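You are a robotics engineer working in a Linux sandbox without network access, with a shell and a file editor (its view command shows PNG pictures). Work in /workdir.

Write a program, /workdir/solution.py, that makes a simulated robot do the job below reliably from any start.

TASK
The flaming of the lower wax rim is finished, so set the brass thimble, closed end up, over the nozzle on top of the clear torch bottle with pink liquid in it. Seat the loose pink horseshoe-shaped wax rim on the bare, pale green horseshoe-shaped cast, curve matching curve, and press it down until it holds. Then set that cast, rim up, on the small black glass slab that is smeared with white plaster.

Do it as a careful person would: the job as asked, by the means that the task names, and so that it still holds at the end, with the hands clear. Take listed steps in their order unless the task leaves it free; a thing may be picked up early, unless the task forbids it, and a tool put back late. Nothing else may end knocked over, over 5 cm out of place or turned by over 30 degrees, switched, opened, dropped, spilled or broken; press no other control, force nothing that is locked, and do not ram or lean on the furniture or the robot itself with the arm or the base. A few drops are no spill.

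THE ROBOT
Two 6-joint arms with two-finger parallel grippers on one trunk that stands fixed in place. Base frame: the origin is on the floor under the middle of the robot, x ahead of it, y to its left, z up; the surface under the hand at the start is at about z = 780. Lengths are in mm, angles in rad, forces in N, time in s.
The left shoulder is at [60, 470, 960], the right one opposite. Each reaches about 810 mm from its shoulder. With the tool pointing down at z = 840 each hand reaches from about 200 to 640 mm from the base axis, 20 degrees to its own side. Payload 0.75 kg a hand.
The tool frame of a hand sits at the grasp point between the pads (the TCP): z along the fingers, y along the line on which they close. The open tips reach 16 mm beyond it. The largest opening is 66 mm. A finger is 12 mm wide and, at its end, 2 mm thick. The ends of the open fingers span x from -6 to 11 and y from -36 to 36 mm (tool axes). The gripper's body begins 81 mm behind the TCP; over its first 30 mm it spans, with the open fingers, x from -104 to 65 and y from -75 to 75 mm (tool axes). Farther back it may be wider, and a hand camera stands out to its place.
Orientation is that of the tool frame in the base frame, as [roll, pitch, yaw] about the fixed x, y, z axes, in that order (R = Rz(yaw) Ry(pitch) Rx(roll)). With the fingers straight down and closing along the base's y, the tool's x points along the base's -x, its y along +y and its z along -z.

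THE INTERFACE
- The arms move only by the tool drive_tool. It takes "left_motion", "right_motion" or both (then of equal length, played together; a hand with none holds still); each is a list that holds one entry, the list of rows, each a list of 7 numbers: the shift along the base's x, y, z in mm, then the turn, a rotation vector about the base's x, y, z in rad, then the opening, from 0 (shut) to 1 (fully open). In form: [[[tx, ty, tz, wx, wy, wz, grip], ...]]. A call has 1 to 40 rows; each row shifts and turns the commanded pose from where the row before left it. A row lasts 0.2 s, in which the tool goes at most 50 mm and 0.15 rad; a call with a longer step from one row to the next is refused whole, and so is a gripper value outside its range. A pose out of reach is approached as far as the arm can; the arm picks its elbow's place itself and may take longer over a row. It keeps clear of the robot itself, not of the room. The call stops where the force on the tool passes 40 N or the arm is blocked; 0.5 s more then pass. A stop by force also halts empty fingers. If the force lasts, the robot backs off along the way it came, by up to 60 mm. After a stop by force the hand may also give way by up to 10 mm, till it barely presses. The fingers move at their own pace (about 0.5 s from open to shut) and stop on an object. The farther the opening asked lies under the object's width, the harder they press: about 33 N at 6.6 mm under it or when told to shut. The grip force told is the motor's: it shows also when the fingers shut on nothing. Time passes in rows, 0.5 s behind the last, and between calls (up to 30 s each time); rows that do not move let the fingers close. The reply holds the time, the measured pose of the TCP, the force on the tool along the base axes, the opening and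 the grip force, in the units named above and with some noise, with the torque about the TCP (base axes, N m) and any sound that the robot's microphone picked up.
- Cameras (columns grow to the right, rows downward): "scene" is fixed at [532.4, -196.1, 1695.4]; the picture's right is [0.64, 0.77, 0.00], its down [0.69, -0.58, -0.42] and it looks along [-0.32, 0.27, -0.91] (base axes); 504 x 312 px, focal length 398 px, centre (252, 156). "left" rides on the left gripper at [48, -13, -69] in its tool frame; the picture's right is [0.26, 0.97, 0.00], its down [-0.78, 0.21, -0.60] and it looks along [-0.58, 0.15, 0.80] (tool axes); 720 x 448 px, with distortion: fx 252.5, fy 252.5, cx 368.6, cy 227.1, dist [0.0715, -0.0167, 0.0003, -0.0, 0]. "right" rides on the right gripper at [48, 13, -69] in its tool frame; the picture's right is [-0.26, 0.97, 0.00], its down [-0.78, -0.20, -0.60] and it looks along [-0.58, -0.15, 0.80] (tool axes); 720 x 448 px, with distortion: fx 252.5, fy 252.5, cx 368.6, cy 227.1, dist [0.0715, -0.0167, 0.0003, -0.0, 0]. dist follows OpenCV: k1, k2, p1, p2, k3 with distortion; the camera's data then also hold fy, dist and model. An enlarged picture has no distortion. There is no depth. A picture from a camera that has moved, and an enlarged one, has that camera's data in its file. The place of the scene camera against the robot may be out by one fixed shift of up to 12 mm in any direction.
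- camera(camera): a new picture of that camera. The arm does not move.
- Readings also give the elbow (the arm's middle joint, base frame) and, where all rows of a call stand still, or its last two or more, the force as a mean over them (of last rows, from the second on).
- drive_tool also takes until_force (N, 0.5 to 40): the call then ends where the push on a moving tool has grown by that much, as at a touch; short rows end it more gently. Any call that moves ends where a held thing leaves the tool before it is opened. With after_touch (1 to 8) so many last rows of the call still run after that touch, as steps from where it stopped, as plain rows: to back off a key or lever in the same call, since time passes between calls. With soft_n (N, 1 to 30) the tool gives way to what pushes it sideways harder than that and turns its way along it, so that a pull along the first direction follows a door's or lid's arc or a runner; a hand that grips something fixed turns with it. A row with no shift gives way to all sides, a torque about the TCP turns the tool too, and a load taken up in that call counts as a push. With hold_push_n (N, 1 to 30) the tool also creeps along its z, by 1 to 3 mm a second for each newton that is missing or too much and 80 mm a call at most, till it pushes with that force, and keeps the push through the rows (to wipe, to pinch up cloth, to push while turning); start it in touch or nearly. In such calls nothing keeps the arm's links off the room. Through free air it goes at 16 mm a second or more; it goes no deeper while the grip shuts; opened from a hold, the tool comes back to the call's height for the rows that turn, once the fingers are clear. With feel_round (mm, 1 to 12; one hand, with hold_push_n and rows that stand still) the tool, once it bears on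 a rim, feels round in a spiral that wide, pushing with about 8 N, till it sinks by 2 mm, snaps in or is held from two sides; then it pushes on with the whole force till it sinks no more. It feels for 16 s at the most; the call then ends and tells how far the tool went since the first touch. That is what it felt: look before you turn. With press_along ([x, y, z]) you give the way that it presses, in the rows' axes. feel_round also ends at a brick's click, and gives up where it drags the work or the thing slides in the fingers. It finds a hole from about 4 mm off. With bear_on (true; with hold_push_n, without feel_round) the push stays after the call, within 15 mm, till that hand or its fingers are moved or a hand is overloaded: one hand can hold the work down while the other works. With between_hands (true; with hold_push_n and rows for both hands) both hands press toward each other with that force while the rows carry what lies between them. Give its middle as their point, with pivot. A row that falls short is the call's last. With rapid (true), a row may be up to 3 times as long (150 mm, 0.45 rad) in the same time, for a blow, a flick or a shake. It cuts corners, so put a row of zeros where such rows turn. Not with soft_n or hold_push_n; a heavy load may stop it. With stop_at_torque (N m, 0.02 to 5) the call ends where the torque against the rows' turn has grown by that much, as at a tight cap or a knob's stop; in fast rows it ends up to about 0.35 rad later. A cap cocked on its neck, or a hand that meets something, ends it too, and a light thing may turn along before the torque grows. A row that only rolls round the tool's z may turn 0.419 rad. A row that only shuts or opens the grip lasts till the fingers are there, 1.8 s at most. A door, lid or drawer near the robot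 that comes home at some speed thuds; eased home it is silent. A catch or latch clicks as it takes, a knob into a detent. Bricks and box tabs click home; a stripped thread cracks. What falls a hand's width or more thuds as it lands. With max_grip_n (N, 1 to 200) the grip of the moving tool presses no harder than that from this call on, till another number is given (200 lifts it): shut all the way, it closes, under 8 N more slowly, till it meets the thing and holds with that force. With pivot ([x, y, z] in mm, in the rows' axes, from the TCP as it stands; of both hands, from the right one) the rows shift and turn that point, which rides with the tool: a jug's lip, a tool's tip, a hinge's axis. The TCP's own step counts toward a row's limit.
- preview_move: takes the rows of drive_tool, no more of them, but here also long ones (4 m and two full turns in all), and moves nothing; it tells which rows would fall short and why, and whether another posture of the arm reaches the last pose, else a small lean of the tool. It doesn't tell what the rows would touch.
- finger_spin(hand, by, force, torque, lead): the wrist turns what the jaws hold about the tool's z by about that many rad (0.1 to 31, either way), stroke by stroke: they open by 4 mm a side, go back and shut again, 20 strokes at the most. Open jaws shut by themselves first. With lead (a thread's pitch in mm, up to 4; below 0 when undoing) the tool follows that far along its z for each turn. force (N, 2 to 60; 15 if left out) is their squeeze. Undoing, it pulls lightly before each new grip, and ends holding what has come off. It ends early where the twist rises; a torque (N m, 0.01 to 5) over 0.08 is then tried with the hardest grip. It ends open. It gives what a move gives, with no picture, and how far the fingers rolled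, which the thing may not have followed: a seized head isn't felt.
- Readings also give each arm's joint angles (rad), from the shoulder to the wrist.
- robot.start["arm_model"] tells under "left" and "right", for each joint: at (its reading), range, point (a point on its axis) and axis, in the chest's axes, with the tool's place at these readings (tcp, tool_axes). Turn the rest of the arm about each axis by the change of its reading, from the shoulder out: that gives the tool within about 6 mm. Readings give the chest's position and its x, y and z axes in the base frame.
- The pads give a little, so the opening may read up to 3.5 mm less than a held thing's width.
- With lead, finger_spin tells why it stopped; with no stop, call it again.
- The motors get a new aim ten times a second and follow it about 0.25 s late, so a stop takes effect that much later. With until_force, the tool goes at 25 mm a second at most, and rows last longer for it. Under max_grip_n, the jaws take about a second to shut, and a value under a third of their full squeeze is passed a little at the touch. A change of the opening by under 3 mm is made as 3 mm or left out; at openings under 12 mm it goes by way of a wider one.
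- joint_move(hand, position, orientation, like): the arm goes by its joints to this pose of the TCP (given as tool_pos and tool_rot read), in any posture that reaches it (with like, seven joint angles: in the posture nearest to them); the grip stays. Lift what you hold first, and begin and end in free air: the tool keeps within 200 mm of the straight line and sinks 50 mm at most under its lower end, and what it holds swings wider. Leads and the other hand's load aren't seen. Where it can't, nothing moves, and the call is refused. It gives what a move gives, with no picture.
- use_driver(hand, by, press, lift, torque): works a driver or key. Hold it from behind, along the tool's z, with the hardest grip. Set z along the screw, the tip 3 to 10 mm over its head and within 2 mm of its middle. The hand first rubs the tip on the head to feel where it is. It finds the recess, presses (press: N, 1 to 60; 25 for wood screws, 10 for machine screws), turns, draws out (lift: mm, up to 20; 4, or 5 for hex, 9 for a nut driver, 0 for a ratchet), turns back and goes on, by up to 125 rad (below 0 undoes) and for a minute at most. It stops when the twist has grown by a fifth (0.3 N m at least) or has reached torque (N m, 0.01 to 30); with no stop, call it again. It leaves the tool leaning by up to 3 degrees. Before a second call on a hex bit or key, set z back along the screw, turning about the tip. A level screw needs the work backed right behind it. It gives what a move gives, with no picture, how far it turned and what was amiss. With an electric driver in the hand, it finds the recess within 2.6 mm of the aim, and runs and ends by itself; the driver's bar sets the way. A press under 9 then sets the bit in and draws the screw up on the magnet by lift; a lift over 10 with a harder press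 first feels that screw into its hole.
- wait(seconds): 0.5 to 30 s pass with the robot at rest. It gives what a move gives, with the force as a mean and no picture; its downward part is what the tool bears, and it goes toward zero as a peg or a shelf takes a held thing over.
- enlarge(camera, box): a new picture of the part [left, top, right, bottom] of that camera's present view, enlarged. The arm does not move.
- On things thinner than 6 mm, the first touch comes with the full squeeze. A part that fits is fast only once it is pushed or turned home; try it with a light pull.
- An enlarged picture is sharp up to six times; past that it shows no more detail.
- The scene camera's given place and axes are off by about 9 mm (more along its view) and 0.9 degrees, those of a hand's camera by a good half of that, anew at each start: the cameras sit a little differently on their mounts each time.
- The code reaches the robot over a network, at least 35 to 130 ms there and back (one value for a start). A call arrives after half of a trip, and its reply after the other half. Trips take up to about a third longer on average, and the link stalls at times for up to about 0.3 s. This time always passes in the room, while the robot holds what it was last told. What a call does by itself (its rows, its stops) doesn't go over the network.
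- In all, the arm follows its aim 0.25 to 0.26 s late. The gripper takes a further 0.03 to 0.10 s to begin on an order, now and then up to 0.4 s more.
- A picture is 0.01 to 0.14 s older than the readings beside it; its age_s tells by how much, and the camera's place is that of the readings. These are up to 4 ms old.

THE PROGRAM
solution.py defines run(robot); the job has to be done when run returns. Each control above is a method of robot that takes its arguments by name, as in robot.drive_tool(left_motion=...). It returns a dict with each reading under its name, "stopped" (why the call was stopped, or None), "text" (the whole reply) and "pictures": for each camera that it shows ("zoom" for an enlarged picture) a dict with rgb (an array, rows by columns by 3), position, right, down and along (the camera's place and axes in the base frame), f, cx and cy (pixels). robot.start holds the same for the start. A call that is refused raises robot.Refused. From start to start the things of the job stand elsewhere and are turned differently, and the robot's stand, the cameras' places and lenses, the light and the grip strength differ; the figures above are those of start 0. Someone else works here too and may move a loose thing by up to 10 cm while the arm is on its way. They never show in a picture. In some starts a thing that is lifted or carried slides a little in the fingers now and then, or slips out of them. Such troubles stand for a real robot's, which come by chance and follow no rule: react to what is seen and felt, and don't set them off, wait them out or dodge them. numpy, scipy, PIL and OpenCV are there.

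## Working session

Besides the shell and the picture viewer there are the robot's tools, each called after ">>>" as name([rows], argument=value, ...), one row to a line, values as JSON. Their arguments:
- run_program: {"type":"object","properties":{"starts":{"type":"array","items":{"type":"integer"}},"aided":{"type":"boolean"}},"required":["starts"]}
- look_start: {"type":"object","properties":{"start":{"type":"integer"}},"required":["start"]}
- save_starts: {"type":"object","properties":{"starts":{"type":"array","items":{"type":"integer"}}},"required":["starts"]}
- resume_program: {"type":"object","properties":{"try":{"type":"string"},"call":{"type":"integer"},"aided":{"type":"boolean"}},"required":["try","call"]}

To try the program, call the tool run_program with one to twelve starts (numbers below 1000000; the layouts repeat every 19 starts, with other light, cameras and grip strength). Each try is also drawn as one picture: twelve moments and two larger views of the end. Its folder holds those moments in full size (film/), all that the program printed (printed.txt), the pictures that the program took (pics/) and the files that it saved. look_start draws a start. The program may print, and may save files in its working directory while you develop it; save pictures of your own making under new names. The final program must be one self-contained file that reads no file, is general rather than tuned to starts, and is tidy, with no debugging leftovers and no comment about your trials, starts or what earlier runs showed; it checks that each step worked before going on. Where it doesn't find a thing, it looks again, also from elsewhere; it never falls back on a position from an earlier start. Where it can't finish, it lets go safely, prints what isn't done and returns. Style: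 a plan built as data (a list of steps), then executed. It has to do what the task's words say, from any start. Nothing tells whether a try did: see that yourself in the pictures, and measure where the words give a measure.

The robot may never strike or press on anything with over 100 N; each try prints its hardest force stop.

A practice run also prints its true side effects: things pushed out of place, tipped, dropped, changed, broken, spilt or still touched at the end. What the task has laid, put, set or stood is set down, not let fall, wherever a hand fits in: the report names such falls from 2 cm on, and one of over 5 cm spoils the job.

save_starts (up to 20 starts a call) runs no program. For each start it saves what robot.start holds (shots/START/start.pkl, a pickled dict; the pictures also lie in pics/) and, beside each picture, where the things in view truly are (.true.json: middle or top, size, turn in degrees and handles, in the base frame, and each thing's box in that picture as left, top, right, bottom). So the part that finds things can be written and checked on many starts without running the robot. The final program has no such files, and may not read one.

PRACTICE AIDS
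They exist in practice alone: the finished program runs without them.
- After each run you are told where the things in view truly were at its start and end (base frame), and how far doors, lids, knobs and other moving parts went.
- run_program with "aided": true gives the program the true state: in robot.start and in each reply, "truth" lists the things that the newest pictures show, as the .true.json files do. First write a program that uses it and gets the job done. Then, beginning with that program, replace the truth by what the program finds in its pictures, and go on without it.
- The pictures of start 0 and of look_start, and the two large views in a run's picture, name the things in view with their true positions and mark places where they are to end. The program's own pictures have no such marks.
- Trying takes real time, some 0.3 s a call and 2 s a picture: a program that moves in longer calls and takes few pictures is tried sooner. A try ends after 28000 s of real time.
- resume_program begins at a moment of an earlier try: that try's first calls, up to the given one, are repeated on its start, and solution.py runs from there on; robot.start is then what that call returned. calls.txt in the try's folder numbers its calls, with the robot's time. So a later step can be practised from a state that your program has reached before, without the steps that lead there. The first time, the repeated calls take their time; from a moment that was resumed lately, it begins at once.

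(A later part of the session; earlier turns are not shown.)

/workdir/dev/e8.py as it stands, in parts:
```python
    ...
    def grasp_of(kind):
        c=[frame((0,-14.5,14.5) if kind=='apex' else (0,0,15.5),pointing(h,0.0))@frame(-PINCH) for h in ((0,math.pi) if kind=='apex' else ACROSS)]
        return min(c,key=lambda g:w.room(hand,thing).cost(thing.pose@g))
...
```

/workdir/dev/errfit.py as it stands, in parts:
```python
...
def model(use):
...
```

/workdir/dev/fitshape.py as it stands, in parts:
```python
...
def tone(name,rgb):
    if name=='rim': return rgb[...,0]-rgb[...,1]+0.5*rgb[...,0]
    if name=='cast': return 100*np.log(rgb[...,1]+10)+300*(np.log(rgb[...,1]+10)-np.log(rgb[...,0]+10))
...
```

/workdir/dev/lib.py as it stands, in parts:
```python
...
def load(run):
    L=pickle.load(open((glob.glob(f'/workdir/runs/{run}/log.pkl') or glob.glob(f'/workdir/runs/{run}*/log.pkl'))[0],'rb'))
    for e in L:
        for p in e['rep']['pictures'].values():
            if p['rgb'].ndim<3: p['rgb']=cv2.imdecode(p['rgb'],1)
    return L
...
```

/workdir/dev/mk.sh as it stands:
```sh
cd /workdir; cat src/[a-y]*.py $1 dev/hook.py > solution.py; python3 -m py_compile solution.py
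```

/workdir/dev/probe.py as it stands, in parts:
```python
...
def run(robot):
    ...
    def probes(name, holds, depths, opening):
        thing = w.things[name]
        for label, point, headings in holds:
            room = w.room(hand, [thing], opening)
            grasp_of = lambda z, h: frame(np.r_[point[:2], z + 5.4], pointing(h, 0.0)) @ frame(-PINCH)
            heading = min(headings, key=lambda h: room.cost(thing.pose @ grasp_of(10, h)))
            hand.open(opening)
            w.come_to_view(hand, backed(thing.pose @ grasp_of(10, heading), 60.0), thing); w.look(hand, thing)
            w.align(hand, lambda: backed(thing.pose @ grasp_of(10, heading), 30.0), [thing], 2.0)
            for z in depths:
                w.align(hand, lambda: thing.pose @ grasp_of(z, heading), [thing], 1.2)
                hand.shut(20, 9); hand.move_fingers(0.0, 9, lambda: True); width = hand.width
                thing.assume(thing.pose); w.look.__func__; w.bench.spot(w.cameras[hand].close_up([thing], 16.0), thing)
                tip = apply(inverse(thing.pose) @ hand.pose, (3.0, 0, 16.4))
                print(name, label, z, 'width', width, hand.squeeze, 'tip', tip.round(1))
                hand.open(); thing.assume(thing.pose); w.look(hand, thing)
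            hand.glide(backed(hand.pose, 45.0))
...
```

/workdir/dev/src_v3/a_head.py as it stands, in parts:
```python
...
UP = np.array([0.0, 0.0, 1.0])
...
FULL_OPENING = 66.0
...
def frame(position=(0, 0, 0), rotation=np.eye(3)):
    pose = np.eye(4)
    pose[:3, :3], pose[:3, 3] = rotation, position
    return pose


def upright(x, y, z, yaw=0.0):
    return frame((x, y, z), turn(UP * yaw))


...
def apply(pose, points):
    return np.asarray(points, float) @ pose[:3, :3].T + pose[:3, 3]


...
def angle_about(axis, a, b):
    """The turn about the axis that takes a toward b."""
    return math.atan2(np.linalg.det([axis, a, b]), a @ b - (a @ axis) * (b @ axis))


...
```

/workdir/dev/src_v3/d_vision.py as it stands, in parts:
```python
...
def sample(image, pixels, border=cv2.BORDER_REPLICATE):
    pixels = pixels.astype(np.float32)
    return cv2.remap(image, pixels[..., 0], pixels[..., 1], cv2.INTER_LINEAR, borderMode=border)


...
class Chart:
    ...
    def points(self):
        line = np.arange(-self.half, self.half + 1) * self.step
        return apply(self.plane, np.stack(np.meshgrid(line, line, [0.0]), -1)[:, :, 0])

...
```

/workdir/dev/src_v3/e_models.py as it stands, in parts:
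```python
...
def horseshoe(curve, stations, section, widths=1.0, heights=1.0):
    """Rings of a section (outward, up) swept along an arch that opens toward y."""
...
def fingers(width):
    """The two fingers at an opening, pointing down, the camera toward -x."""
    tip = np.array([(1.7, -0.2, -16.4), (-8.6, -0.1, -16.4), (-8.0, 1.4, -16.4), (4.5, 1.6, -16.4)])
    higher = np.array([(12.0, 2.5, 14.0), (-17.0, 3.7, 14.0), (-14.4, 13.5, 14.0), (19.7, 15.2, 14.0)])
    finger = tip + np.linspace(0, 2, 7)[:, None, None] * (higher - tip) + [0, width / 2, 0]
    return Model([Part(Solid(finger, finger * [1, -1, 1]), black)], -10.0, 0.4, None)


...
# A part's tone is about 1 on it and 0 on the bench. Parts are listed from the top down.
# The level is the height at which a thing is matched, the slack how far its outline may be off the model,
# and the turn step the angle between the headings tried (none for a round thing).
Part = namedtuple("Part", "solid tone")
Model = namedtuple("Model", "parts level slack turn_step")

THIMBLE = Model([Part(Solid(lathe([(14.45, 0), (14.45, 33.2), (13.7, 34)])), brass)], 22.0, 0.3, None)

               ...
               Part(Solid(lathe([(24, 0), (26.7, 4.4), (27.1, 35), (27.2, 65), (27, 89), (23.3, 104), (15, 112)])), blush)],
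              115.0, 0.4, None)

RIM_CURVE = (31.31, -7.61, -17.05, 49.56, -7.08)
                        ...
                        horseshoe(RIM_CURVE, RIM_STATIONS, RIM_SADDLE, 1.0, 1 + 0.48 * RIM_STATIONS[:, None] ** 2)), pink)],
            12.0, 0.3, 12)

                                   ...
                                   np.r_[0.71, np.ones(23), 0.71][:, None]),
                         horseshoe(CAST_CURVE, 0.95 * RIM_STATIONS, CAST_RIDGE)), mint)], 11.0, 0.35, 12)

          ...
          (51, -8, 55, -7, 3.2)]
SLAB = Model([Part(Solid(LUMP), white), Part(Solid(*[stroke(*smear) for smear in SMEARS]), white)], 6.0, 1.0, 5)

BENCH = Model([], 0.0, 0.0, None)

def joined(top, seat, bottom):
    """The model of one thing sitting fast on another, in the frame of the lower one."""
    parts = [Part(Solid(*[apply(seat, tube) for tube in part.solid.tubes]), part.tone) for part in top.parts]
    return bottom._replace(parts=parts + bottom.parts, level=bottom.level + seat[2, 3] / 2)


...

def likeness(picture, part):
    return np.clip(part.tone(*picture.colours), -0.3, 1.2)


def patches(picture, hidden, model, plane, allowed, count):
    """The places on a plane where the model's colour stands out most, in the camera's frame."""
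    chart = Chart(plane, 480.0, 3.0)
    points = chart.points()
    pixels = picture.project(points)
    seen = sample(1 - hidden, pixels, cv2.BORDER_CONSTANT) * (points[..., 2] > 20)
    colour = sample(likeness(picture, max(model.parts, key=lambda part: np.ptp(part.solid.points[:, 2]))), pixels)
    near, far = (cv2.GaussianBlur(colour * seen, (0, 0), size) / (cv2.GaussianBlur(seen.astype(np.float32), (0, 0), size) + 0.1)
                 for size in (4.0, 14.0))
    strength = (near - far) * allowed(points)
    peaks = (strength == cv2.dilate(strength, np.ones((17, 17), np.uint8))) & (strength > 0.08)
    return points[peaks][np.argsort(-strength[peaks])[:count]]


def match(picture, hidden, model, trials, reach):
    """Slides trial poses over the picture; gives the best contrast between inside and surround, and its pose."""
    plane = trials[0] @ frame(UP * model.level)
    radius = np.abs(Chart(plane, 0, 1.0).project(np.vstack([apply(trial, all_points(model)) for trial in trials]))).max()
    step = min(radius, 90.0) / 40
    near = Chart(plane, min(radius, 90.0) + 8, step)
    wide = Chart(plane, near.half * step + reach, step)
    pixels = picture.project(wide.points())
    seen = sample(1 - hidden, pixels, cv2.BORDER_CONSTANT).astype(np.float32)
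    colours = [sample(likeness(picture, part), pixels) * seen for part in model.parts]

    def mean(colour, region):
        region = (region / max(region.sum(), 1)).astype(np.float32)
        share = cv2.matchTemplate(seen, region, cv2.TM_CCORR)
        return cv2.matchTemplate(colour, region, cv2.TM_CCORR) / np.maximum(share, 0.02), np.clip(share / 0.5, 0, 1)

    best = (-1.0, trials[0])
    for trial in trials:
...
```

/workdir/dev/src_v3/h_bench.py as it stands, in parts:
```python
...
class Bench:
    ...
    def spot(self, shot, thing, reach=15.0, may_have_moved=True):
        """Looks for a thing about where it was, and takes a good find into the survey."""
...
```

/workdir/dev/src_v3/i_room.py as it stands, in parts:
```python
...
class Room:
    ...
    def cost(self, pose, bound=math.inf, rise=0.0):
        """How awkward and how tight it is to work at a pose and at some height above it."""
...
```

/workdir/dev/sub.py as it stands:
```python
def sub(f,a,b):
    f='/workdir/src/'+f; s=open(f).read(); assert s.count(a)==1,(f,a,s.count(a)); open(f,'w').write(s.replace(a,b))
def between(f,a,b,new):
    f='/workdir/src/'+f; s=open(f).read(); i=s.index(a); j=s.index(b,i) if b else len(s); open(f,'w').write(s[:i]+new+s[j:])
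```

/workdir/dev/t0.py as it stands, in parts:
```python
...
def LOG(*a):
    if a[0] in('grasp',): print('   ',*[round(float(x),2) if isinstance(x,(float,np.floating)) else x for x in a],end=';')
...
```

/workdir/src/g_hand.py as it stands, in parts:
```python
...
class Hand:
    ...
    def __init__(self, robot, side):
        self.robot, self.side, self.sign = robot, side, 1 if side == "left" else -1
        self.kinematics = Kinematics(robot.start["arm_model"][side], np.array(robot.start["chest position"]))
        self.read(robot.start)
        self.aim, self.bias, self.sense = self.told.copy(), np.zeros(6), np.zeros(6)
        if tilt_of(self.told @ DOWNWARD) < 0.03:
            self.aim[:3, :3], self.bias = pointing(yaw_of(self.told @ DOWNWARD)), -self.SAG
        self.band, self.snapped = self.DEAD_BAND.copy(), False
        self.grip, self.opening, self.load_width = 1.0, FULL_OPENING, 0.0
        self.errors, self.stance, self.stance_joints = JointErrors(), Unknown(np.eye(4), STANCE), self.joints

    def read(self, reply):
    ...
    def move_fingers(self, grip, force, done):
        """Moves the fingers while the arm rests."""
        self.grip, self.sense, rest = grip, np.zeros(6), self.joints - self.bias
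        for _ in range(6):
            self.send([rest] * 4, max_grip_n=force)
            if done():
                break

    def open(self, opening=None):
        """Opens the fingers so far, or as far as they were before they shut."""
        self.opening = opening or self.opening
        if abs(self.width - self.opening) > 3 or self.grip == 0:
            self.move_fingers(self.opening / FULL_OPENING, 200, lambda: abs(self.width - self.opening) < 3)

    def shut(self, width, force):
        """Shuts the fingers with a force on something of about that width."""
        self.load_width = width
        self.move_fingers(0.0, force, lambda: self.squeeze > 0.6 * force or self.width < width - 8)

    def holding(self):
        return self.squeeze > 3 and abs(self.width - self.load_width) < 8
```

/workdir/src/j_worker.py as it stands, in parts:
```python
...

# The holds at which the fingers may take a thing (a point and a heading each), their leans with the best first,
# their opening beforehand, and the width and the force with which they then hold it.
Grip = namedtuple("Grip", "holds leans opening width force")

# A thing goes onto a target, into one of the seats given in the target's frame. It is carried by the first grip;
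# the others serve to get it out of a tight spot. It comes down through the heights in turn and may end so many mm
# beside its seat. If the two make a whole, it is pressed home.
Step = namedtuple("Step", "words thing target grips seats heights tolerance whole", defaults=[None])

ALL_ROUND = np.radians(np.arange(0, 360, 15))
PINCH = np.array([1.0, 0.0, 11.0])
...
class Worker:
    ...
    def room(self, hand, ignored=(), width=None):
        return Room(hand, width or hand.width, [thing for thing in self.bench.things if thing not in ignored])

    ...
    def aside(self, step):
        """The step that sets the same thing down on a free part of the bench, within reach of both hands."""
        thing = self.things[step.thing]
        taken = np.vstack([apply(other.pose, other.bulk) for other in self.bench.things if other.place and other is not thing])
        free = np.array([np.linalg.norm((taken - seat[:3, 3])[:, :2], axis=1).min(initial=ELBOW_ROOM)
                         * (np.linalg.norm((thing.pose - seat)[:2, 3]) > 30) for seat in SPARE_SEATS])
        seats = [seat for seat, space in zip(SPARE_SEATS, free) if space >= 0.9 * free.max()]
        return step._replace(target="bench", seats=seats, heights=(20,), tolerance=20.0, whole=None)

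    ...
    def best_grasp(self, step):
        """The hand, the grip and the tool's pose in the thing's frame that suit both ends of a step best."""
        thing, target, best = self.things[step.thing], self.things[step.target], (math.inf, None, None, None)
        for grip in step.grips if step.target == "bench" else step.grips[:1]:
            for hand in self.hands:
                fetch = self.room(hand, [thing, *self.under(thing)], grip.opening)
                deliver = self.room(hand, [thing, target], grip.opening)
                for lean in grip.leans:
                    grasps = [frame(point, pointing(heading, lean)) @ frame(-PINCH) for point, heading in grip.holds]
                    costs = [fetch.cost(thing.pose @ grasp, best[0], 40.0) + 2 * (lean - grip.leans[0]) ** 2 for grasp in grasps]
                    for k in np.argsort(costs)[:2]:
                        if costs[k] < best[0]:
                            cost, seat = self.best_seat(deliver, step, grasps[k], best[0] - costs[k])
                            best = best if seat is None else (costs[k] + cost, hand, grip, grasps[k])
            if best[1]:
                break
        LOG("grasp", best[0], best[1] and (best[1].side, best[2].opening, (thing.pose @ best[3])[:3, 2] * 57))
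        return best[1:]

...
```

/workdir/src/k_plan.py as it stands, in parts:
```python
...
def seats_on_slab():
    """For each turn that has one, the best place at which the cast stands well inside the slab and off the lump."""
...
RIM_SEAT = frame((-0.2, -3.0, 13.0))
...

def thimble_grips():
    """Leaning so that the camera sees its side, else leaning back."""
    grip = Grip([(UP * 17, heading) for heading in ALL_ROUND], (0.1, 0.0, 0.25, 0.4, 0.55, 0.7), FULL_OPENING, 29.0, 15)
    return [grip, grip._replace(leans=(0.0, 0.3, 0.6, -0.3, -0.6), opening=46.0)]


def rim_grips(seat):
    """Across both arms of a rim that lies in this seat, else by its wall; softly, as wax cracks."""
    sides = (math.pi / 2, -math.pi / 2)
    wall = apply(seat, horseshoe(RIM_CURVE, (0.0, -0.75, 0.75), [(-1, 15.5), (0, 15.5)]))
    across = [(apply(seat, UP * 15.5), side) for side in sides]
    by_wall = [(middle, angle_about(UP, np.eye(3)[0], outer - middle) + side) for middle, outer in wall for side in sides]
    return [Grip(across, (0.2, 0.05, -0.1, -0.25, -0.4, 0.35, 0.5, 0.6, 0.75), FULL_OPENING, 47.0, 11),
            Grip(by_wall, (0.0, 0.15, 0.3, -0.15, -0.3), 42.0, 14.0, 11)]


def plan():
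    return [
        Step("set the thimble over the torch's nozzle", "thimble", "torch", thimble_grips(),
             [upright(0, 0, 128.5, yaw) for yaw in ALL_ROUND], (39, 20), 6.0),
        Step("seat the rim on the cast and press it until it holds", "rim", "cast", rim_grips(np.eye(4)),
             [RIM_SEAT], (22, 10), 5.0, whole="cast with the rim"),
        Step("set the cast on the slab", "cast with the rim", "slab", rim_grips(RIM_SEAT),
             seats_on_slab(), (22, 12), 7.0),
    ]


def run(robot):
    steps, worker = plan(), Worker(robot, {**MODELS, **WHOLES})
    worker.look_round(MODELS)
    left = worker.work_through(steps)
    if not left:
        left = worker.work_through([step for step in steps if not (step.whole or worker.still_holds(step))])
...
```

>>> run_program(starts=[22], aided=true)

```text
start 22: the program crashed; ended at 57 s after 65 calls; force stops 1, the hardest at 40 N; side effects: torch/cap is still touched; picture: runs/021_start22/film.png
truly, at the start (base frame, mm): tall snuffing thimble middle [314.0, -157.0, 797.0], turned -54.0 degrees; torch head middle [441.0, -11.0, 916.0], turned 86.0 degrees; lower jaw cast middle [347.0, 173.0, 791.0], turned -15.0 degrees; mixing slab middle [490.0, 117.0, 782.0], turned -38.0 degrees; alcohol torch middle [441.0, -11.0, 843.0], turned 86.0 degrees; lower wax rim middle [344.0, 20.0, 790.0], turned -90.0 degrees; plaster lump middle [532.0, 115.0, 789.0], turned -35.0 degrees; hot rim plate middle [570.0, -134.0, 789.0], turned -87.0 degrees
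truly, at the end (base frame, mm): tall snuffing thimble middle [314.0, -157.0, 797.0], turned -54.0 degrees; torch head middle [443.0, -31.0, 918.0], turned 80.0 degrees; lower jaw cast middle [347.0, 173.0, 791.0], turned -15.0 degrees; mixing slab middle [490.0, 117.0, 782.0], turned -38.0 degrees; lower wax rim middle [346.0, 12.0, 790.0], turned -97.0 degrees; alcohol torch middle [443.0, -21.0, 845.0], turned 80.0 degrees; plaster lump middle [532.0, 115.0, 789.0], turned -35.0 degrees; hot rim plate middle [570.0, -134.0, 789.0], turned -87.0 degrees; blue work cloth middle [739.0, -50.0, 786.0], its own corners [[640.0, 13.0, 783.0], [635.0, -134.0, 786.0], [818.0, -150.0, 781.0], [819.0, 8.0, 785.0]], 95% lying open; wax stick middle [679.0, 243.0, 785.0], turned -117.0 degrees; tooth box lid middle [757.0, 79.0, 793.0], turned to -0.0 degrees (shut 0.0, open 170.0); tooth box middle [757.0, 79.0, 785.0], turned -164.0 degrees; sponge middle [555.0, -350.0, 796.0]; wax stick middle [694.0, 239.0, 786.0], turned -120.0 degrees; wax scoop middle [732.0, 184.0, 783.0], turned 37.0 degrees; tooth box middle [765.0, 108.0, 785.0], turned -164.0 degrees
truly, parts that move: tooth box lid turns from 0 (shut) to 170 (open) degrees: -0 at the start, -0 to -0 on the way, -0 at the end
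rim y0 17 width 43.9 7.0 tip [-1.1 -1.5 16.8]
rim y0 14 width 43.0 7.2 tip [-0.8 -3.4 16.5]
rim y0 11 width 26.9 0.0 tip [-3.8 -2.8 18.4]
rim y0 8 width 46.8 8.1 tip [-0.7  1.2 16.1]
Traceback (most recent call last):
  File "solution.py", line 1499, in run
    try: plain_run(rb)
         ~~~~~~~~~^^^^
  File "solution.py", line 1444, in run
    probes('rim', [(f'y{y}', np.array([0, y, 0.0]), sides) for y in (0, 10, 19)], (17, 14, 11, 8, 5, 2.5), 66.0)
    ~~~~~~^^^^^^^^^^^^^^^^^^^^^^^^^^^^^^^^^^^^^^^^^^^^^^^^^^^^^^^^^^^^^^^^^^^^^^^^^^^^^^^^^^^^^^^^^^^^^^^^^^^^^^
  File "solution.py", line 1433, in probes
    w.align(hand, lambda: thing.pose @ grasp_of(z, heading), [thing], 1.2)
    ~~~~~~~^^^^^^^^^^^^^^^^^^^^^^^^^^^^^^^^^^^^^^^^^^^^^^^^^^^^^^^^^^^^^^^
  File "solution.py", line 1157, in align
    hand.glide(goal())
    ~~~~~~~~~~^^^^^^^^
  File "solution.py", line 685, in glide
    self.follow(self.line(goal, stride), touching)
    ~~~~~~~~~~~^^^^^^^^^^^^^^^^^^^^^^^^^^^^^^^^^^^
  File "solution.py", line 665, in follow
    raise Trouble(self.reply["stopped"] or f"the {self.side} arm fell short")
<run_path>.Trouble: stopped in row 2 (left hand): the force on the tool passed its limit at 40 N (the readings are from after the stop); the commanded pose is now the measured one
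```

```bash
cd /workdir; python3 - <<'E'
s=open('dev/probe.py').read()
s=s.replace("            hand.open(opening)\n","            if room.cost(thing.pose @ grasp_of(depths[-1], heading)) == math.inf: print('no room', name, label); continue\n            hand.open(opening)\n")
open('dev/probe.py','w').write(s)
E
bash dev/mk.sh dev/probe.py
```

```text
(no output)
```

>>> run_program(starts=[9], aided=true)

```text
start 9: the program crashed; ended at 235 s after 240 calls; force stops 0; side effects: none; picture: runs/022_start9/film.png
truly, at the start (base frame, mm): tall snuffing thimble middle [275.0, -106.0, 797.0], turned -94.0 degrees; torch head middle [426.0, -127.0, 916.0], turned -97.0 degrees; lower jaw cast middle [336.0, 253.0, 791.0], turned -27.0 degrees; mixing slab middle [482.0, 77.0, 782.0], turned 146.0 degrees; alcohol torch middle [426.0, -127.0, 843.0], turned -96.0 degrees; lower wax rim middle [344.0, 20.0, 790.0], turned -90.0 degrees; plaster lump middle [440.0, 75.0, 789.0], turned 149.0 degrees; hot rim plate middle [570.0, -134.0, 789.0], turned -87.0 degrees; sponge middle [555.0, -350.0, 796.0]
truly, at the end (base frame, mm): tall snuffing thimble middle [275.0, -106.0, 797.0], turned -94.0 degrees; torch head middle [426.0, -127.0, 916.0], turned -97.0 degrees; lower jaw cast middle [326.0, 171.0, 791.0], turned -35.0 degrees; mixing slab middle [482.0, 77.0, 782.0], turned 146.0 degrees; plaster lump middle [440.0, 75.0, 789.0], turned 149.0 degrees; lower wax rim middle [343.0, 9.0, 790.0], turned -110.0 degrees; wax stick middle [679.0, 243.0, 785.0], turned -117.0 degrees; wax spatula middle [684.0, 280.0, 790.0], turned -130.0 degrees; wax stick middle [694.0, 239.0, 786.0], turned -120.0 degrees; alcohol torch middle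 [426.0, -127.0, 843.0], turned -96.0 degrees; spirit lamp middle [703.0, 364.0, 802.0], turned -90.0 degrees; pliers handle middle [732.0, 249.0, 784.0], turned to 0.0 degrees (shut 0.0, open -22.0); flowered table mat middle [693.0, 415.0, 780.0], turned -90.0 degrees; brass filler cap middle [726.0, 341.0, 806.0], turned -90.0 degrees; wax scoop middle [732.0, 184.0, 783.0], turned 37.0 degrees; modelling probe middle [741.0, 237.0, 788.0], turned -128.0 degrees
truly, parts that move: tooth box lid turns from 0 (shut) to 170 (open) degrees: -0 at the start, -0 to -0 on the way, -0 at the end; pliers handle turns from 0 (shut) to -22 (open) degrees: 0 at the start, 0 to 0 on the way, 0 at the end
rim y0 17 width 47.7 6.7 tip [ 0.1 -1.4 17. ]
rim y0 14 width 47.1 6.0 tip [ 0.2 -2.  13.7]
rim y0 11 width 47.1 5.9 tip [ 0.5 -2.8 12.5]
rim y0 8 width 47.7 6.6 tip [ 0.3 -1.9  7.1]
rim y0 5 width 47.1 5.9 tip [ 0.1 -2.3  5.8]
rim y0 2.5 width 53.4 7.1 tip [ 0.1 -5.   2.3]
rim y10 17 width 51.9 7.2 tip [ 0.1  7.1 15.6]
rim y10 14 width 52.5 7.4 tip [ 0.5  8.1 13.8]
rim y10 11 width 52.2 8.0 tip [ 0.2  8.  12.3]
rim y10 8 width 52.2 8.3 tip [0.4 8.4 7.9]
rim y10 5 width 53.1 5.5 tip [0.5 9.4 7.9]
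rim y10 2.5 width 60.6 6.4 tip [0.3 7.8 1.6]
rim y19 17 width 53.1 6.1 tip [ 0.3 16.6 16.7]
rim y19 14 width 53.4 6.1 tip [ 0.2 17.1 14.8]
rim y19 11 width 53.4 5.7 tip [ 0.2 17.2 12. ]
rim y19 8 width 53.1 7.7 tip [ 0.3 17.1  9.3]
rim y19 5 width 52.5 6.7 tip [ 0.3 17.4  5.2]
rim y19 2.5 width 57.0 6.4 tip [-2.  15.9  2.3]
rim s0.7 17 width 10.2 11.0 tip [18.4  8.5 17.1]
rim s0.7 14 width 10.5 6.8 tip [18.4  8.1 14.1]
rim s0.7 11 width 10.2 11.9 tip [18.4  7.9 10.7]
rim s0.7 8 width 10.2 11.3 tip [18.1  7.6  6.5]
rim s0.7 5 width 10.2 10.7 tip [19.  10.4  7.4]
rim s0.7 2.5 width 12.3 7.9 tip [20.3  7.2  3.7]
Traceback (most recent call last):
  File "solution.py", line 1500, in run
    try: plain_run(rb)
         ~~~~~~~~~^^^^
  File "solution.py", line 1447, in run
    probes('cast', [wall(CAST_CURVE, 0.85)], (15, 11, 7, 3), 38.0)
    ~~~~~~^^^^^^^^^^^^^^^^^^^^^^^^^^^^^^^^^^^^^^^^^^^^^^^^^^^^^^^^
  File "solution.py", line 1432, in probes
    w.align(hand, lambda: backed(thing.pose @ grasp_of(10, heading), 30.0), [thing], 2.0)
    ~~~~~~~^^^^^^^^^^^^^^^^^^^^^^^^^^^^^^^^^^^^^^^^^^^^^^^^^^^^^^^^^^^^^^^^^^^^^^^^^^^^^^
  File "solution.py", line 1158, in align
    self.look(hand, *things)
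    ~~~~~~~~~^^^^^^^^^^^^^^^
  File "solution.py", line 1151, in look
    raise Trouble(f"the {thing.name} is not where it was")
<run_path>.Trouble: the cast is not where it was
```

```bash
cd /workdir; python3 - <<'E'
import sys; sys.path.insert(0,'dev')
from sub import *
sub('e_models.py','''# The level is the height at which a thing is matched, the slack how far its outline may be off the model,
# and the turn step the angle between the headings tried (none for a round thing).''','''# The cue is the tone by which a thing is sought, the level the height at which it is matched, the slack how far
# its outline may be off the model, and the turn step the angle between the headings tried (none for a round thing).''')
sub('e_models.py','"parts level slack turn_step"','"parts cue level slack turn_step"')
sub('e_models.py','black)], -10.0, 0.4, None)','black)], black, -10.0, 0.4, None)')
sub('e_models.py','brass)], 22.0','brass)], brass, 22.0')
sub('e_models.py','              115.0, 0.4','              blush, 115.0, 0.4')
sub('e_models.py','            12.0, 0.3, 12)','            pink, 12.0, 0.3, 12)')
sub('e_models.py','mint)], 11.0','mint)], mint, 11.0')
sub('e_models.py','white)], 6.0','white)], white, 6.0')
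sub('e_models.py','Model([], 0.0','Model([], None, 0.0')
sub('e_models.py','''    return bottom._replace(parts=parts + bottom.parts, level=bottom.level + seat[2, 3] / 2)''','''    return bottom._replace(parts=parts + bottom.parts, level=bottom.level + seat[2, 3] / 2,
                           cue=lambda *colours: np.maximum(top.cue(*colours), bottom.cue(*colours)))''')
sub('e_models.py','''def likeness(picture, part):
    return np.clip(part.tone(*picture.colours), -0.3, 1.2)''','''def likeness(picture, tone):
    return np.clip(tone(*picture.colours), -0.3, 1.2)''')
sub('e_models.py','likeness(picture, max(model.parts, key=lambda part: np.ptp(part.solid.points[:, 2])))','likeness(picture, model.cue)')
sub('e_models.py','sample(likeness(picture, part), pixels)','sample(likeness(picture, part.tone), pixels)')
E
cat > dev/again.py <<'E'
"""replays a run's logged replies through a source tree: again.py RUN [srcdir]"""
import sys,glob,pickle,cv2,os,numpy as np
run=sys.argv[1]; src=sys.argv[2] if len(sys.argv)>2 else '/workdir/src'
code=''.join(open(f).read() for f in sorted(glob.glob(src+'/[a-y]*.py')))+open('/workdir/dev/hook.py').read()
L=pickle.load(open(f'/workdir/runs/{run}/log.pkl','rb'))
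def unpack(rep): return {**rep,'pictures':{c:{**p,'rgb':cv2.imdecode(p['rgb'],1)} for c,p in rep['pictures'].items()}}
class End(BaseException): pass
class Fake:
    class Refused(Exception): pass
    start=unpack(L[0]['rep']); n=0
    def __getattr__(s,f):
        def call(**k):
            s.n+=1
            if s.n>=len(L) or L[s.n]['f']!=f or L[s.n]['k'].get('camera')!=k.get('camera'): raise End(f'{s.n}: {f} {k.get("camera")}')
            return unpack(L[s.n]['rep'])
        return call
os.makedirs('/tmp/again',exist_ok=True); os.chdir('/tmp/again'); os.system('rm -f *'); G={}; exec(code,G)
try: G['plain_run'](G['Rec'](Fake()))
except End as e: print('diverged at',e)
E
export OMP_NUM_THREADS=1; for r in 020_start16 020_start0; do python3 dev/again.py $r; tail -4 /tmp/again/dev.txt | cut -c1-200; done
```

```text
stopped in row 8 (left hand): the held thing left the tool; the commanded pose is now the measured one
diverged at 81: enlarge left
[75] STOP stopped in row 8 (left hand): the held thing left the tool; the commanded pose is now the measured one [310.3  99.9 867.4]
[75] TROUBLE stopped in row 8 (left hand): the held thing left the tool; the commanded pose is now the measured one
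[77] follow left 4 [  0.8 -54.7 -67.   11.5 121.8 -28.7] [ 0.8  6.8 -2.6 -0.1 -1.8 -2.1] [ 0.1 -0.9 -2.3]
[80] candidate cast with the rim left 0.35 0.76 [316.5 124.7]
stopped in row 13 (left hand): the held thing left the tool; the commanded pose is now the measured one
stopped in row 3 (left hand): the held thing left the tool; the commanded pose is now the measured one
diverged at 99: enlarge left
[93] STOP stopped in row 3 (left hand): the held thing left the tool; the commanded pose is now the measured one [286.8 146.6 845.7]
[93] TROUBLE stopped in row 3 (left hand): the held thing left the tool; the commanded pose is now the measured one
[95] follow left 4 [  0.8 -88.7 -48.  -62.6 128.4  88. ] [ 0.6  6.   1.2  0.7 -1.6 -0.7] [-0.5  0.3 -2.6]
[98] candidate cast with the rim left 0.35 0.77 [289.5 171.4]
```

```bash
cd /workdir; python3 - <<'E'
import sys; sys.path.insert(0,'dev')
from sub import *
between('g_hand.py','    def shut(self, width, force):',None,'''    def shut(self, width, force):
        """Shuts the fingers with a force on something of about that width."""
        self.load = (width, force)
        self.move_fingers(0.0, force, lambda: self.squeeze > 0.6 * force or self.width < 0.6 * width)

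    def holding(self):
        """Whether the shut fingers have their load; if they have gone slack on it, they are shut again first."""
        width, force = self.load
        if self.squeeze < 0.3 * force and self.width > 0.6 * width:
            self.shut(width, force)
        return self.squeeze > 0.3 * force and 0.6 * width < self.width < width + 8
''')
sub('g_hand.py','self.grip, self.opening, self.load_width = 1.0, FULL_OPENING, 0.0','self.grip, self.opening, self.load = 1.0, FULL_OPENING, None')
between('j_worker.py','# The holds at which','ALL_ROUND =','''# The holds at which the fingers may take a thing (a point and a heading each), their leans with the best first,
# their opening beforehand, the width and the force with which they then hold it, and a cost for how poor a hold that is.
Grip = namedtuple("Grip", "holds leans opening width force drawback", defaults=[0.0])

# A thing goes onto a target, into one of the seats given in the target's frame. It is carried by one of the grips;
# the spare ones serve only to get it out of a tight spot. It comes down through the heights in turn and may end
# so many mm beside its seat. If the two make a whole, it is pressed home.
Step = namedtuple("Step", "words thing target grips spare_grips seats heights tolerance whole", defaults=[None])

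''')
sub('j_worker.py','''return step._replace(target="bench", seats=seats,''','''return step._replace(target="bench", grips=step.grips + step.spare_grips, seats=seats,''')
sub('j_worker.py','''        for grip in step.grips if step.target == "bench" else step.grips[:1]:''','''        for grip in step.grips:''')
sub('j_worker.py','''                    costs = [fetch.cost(thing.pose @ grasp, best[0], 40.0) + 2 * (lean - grip.leans[0]) ** 2 for grasp in grasps]
''','''                    drawback = grip.drawback + 2 * (lean - grip.leans[0]) ** 2
                    costs = [fetch.cost(thing.pose @ grasp, best[0] - drawback, 40.0) + drawback for grasp in grasps]
''')
sub('j_worker.py','''            if best[1]:
                break
        LOG("grasp"''','''        LOG("grasp"''')
between('k_plan.py','def thimble_grips','def run','''def thimble_grips():
    """Leaning so that the camera sees its side; as a spare, with less opening and leaning either way."""
    grip = Grip([(UP * 17, heading) for heading in ALL_ROUND], (0.1, 0.0, 0.25, 0.4, 0.55, 0.7), FULL_OPENING, 29.0, 15)
    return [grip], [grip._replace(leans=(0.0, 0.3, 0.6, -0.3, -0.6), opening=46.0, drawback=2.0)]


def rim_grips(seat):
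    """By one arm of a rim in this seat, else across both; as a spare, by its front or ends. Softly, as wax cracks."""
    sides = (math.pi / 2, -math.pi / 2)

    def by_wall(*stations):
        wall = apply(seat, horseshoe(RIM_CURVE, stations, [(-0.5, 13.5), (0, 13.5)]))
        return [(middle, angle_about(UP, np.eye(3)[0], outer - middle) + side) for middle, outer in wall for side in sides]

    across = [(apply(seat, (0, 4, 14)), side) for side in sides]
    return ([Grip(by_wall(-0.62, 0.62), (0.15, 0.0, 0.3, -0.15, -0.3), 28.0, 10.5, 11),
             Grip(across, (0.2, 0.05, -0.1, -0.25, -0.4, 0.35, 0.5, 0.6, 0.75), FULL_OPENING, 50.0, 11, 1.5)],
            [Grip(by_wall(0.0, -0.82, 0.82), (0.0, 0.15, 0.3, -0.15, -0.3), 32.0, 11.5, 11, 2.0)])


def plan():
    return [
        Step("set the thimble over the torch's nozzle", "thimble", "torch", *thimble_grips(),
             [upright(0, 0, 128.5, yaw) for yaw in ALL_ROUND], (39, 20), 6.0),
        Step("seat the rim on the cast and press it until it holds", "rim", "cast", *rim_grips(np.eye(4)),
             [RIM_SEAT], (22, 10), 5.0, whole="cast with the rim"),
        Step("set the cast on the slab", "cast with the rim", "slab", *rim_grips(RIM_SEAT),
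             seats_on_slab(), (22, 12), 7.0),
    ]


''')
E
bash dev/mk.sh; cat dev/t0.py
```

```text
from lib import *
import lib
def LOG(*a):
    if a[0] in('grasp',): print('   ',*[round(float(x),2) if isinstance(x,(float,np.floating)) else x for x in a],end=';')
lib.LOG=LOG
class Fake:
    def __init__(s,start): s.start=start
    def enlarge(s,camera,box):
        p=s.start['pictures'][camera]; return {'pictures':{'zoom':p}}
for i in map(int,sys.argv[1:]):
    t0=time.time(); w=Worker(Fake(pickle.load(open(f'/workdir/shots/{i}/start.pkl','rb'))),{**MODELS,**WHOLES}); w.look_round(MODELS)
    print('\n',i,[n for n,t in w.things.items() if not t.place],round(time.time()-t0,1))
    for st in plan():
        if st.thing in WHOLES: w.things['cast with the rim'].assume(w.things['cast'].pose); w.things['cast'].place=w.things['rim'].place=None
        try: t0=time.time(); w.best_grasp(st); print('      ',round(time.time()-t0,1))
        except Exception as e: print('   ',repr(e))
```

```bash
cd /workdir/dev; export OMP_NUM_THREADS=1; head -12 lib.py; (python3 t0.py 0 1 2 3 4 5 6 7 8 9 > /tmp/a.txt &  python3 t0.py 10 11 12 13 14 15 16 17 18 > /tmp/b.txt; wait); cat /tmp/a.txt /tmp/b.txt | tr -d '\n' | sed 's/  */ /g; s/array//g; s/grasp//g; s/ \([0-9]* \[\]\)/\n\1/g'
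```

```text
import glob,pickle,sys,time,json
exec(''.join(open(f).read() for f in sorted(glob.glob('/workdir/src/[a-y]*.py'))))
np.set_printoptions(precision=2,suppress=True,linewidth=220)
def load(run):
    L=pickle.load(open((glob.glob(f'/workdir/runs/{run}/log.pkl') or glob.glob(f'/workdir/runs/{run}*/log.pkl'))[0],'rb'))
    for e in L:
        for p in e['rep']['pictures'].values():
            if p['rgb'].ndim<3: p['rgb']=cv2.imdecode(p['rgb'],1)
    return L
def rpose(s,h): return frame(s[h+'_tool_pos'],Rotation.from_euler('xyz',s[h+'_tool_rot']).as_matrix())
def sheet(ims,cols,size,out='/workdir/dev/m.png'):
    o=[]
 0 ['cast with the rim'] 11.7  0.41 ('right', 66.0, ([-21.54, 5.23, -52.52])); 0.2  0.14 ('left', 28.0, ([ 0.02, 0. , -57. ])); 0.0  0.2 ('left', 28.0, ([ -9.85, -13.74, -54.44])); 0.0 1 ['cast with the rim'] 11.5  0.69 ('left', 66.0, ([ 19.13, -22.94, -48.54])); 0.4  0.2 ('left', 28.0, ([ 7.96, 3.19, -56.35])); 0.0  0.08 ('left', 28.0, ([ 8.39, -1.43, -56.36])); 0.0 2 ['cast with the rim'] 11.7  1.16 ('right', 66.0, ([ 8.9 , 10.99, -55.22])); 0.2  0.13 ('left', 28.0, ([ -0.01, 0. , -57. ])); 0.0  0.18 ('left', 28.0, ([ 2.03, -8.31, -56.35])); 0.0 3 ['cast with the rim'] 13.0  0.58 ('right', 66.0, ([ 13.26, -17.85, -52.49])); 0.2  0.39 ('left', 28.0, ([ 15.63, 6.42, -54.44])); 0.0  0.08 ('left', 28.0, ([ 1.08, -8.49, -56.35])); 0.0 4 ['cast with the rim'] 11.8  0.79 ('right', 66.0, ([ -1.13, 29.75, -48.61])); 0.3  0.21 ('left', 28.0, ([ 7.91, 3.21, -56.36])); 0.0  0.81 ('left', 28.0, ([-16.8 , -0.34, -54.47])); 0.0 5 ['cast with the rim'] 12.8  0.37 ('right', 66.0, ([-18.29, 12.64, -52.48])); 0.3  0.06 ('left', 28.0, ([ 0.06, 0.03, -57. ])); 0.0  0.07 ('left', 28.0, ([ -0.02, -0.02, -57. ])); 0.0 6 ['cast with the rim'] 13.8  1.02 ('right', 66.0, ([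 14.09, -0.6 , -55.23])); 0.5  0.27 ('left', 28.0, ([ -7.79, -3.21, -56.37])); 0.0  0.06 ('left', 28.0, ([ -2.3 , -8.25, -56.35])); 0.0 7 ['cast with the rim'] 11.7  0.18 ('right', 66.0, ([ -5.73, 12.82, -55.24])); 0.2  1.73 ('left', 28.0, ([-15.7 , -6.12, -54.45])); 0.0  0.1 ('left', 28.0, ([ 8.12, -2.63, -56.36])); 0.0 8 ['cast with the rim'] 13.4  2.46 ('right', 66.0, ([ 5.03, 29.24, -48.67])); 0.4  0.37 ('left', 28.0, ([ 15.43, -6.73, -54.46])); 0.1  0.06 ('left', 28.0, ([ -2.78, -8.05, -56.36])); 0.0 9 ['cast with the rim'] 12.7  0.04 ('right', 66.0, ([ -1.42, 5.57, -56.71])); 0.2  0.1 ('left', 28.0, ([ 7.91, -3.32, -56.35])); 0.0  0.26 ('left', 28.0, ([ 12.8 , 10.9 , -54.46])); 0.0 10 ['cast with the rim'] 11.5  0.52 ('right', 66.0, ([ 9.09, -20.29, -52.49])); 0.2  0.15 ('left', 28.0, ([ 0.04, -0. , -57. ])); 0.0  0.08 ('left', 28.0, ([ 1.48, -8.43, -56.35])); 0.0 11 ['cast with the rim'] 12.5  0.64 ('right', 66.0, ([ 21.5 , -5.51, -52.5 ])); 0.2  0.1 ('left', 28.0, ([ 7.94, 3.21, -56.35])); 0.0  0.12 ('left', 28.0, ([ 5.65, -15.9 , -54.44])); 0.0 12 ['cast with the rim'] 12.4  0.31 ('right', 66.0, ([ -4.63, 3.3 , -56.72])); 0.3  4.8 ('left', 66.0, ([ 38.89, 0.49, -41.67])); 0.1  0.06 ('left', 28.0, ([ -0.79, -8.54, -56.35])); 0.0 13 ['cast with the rim'] 12.5  0.61 ('right', 66.0, ([ -7.4 , 20.89, -52.52])); 0.2  0.93 ('left', 28.0, ([ 15.71, -6.15, -54.45])); 0.1  0.06 ('left', 28.0, ([ 8.22, 2.13, -56.36])); 0.0 14 ['cast with the rim'] 12.4  1.41 ('right', 66.0, ([ 21.74, -4.6 , -52.49])); 0.2  0.2 ('left', 28.0, ([ 7.93, -3.14, -56.36])); 0.0  0.04 ('left', 28.0, ([ 8.2 , 2.12, -56.37])); 0.0 15 ['cast with the rim'] 12.6  0.2 ('right', 66.0, ([-14.06, 1.54, -55.22])); 0.4  0.66 ('left', 28.0, ([ 15.54, 6.64, -54.44])); 0.1  0.0 ('left', 28.0, ([ 6.27, -5.72,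 -56.36])); 0.0 16 ['cast with the rim'] 12.8  0.7 ('right', 66.0, ([-10.99, 19.25, -52.51])); 0.4  0.4 ('left', 28.0, ([ 15.54, -6.61, -54.44])); 0.1  0.18 ('left', 28.0, ([ 16.86, 0.04, -54.45])); 0.1 17 ['cast with the rim'] 13.3  0.2 ('right', 66.0, ([ -9.71, 10.27, -55.22])); 0.1  0.33 ('left', 28.0, ([ 15.61, -6.45, -54.44])); 0.1  1.01 ('left', 28.0, ([ 16.35, -4.51, -54.42])); 0.1 18 ['cast with the rim'] 13.6  0.95 ('right', 66.0, ([ -7.94, 11.72, -55.21])); 0.4  0.23 ('left', 28.0, ([ 7.89, -3.26, -56.36])); 0.0  0.04 ('left', 28.0, ([ -0.47, -8.54, -56.36])); 0.0
```

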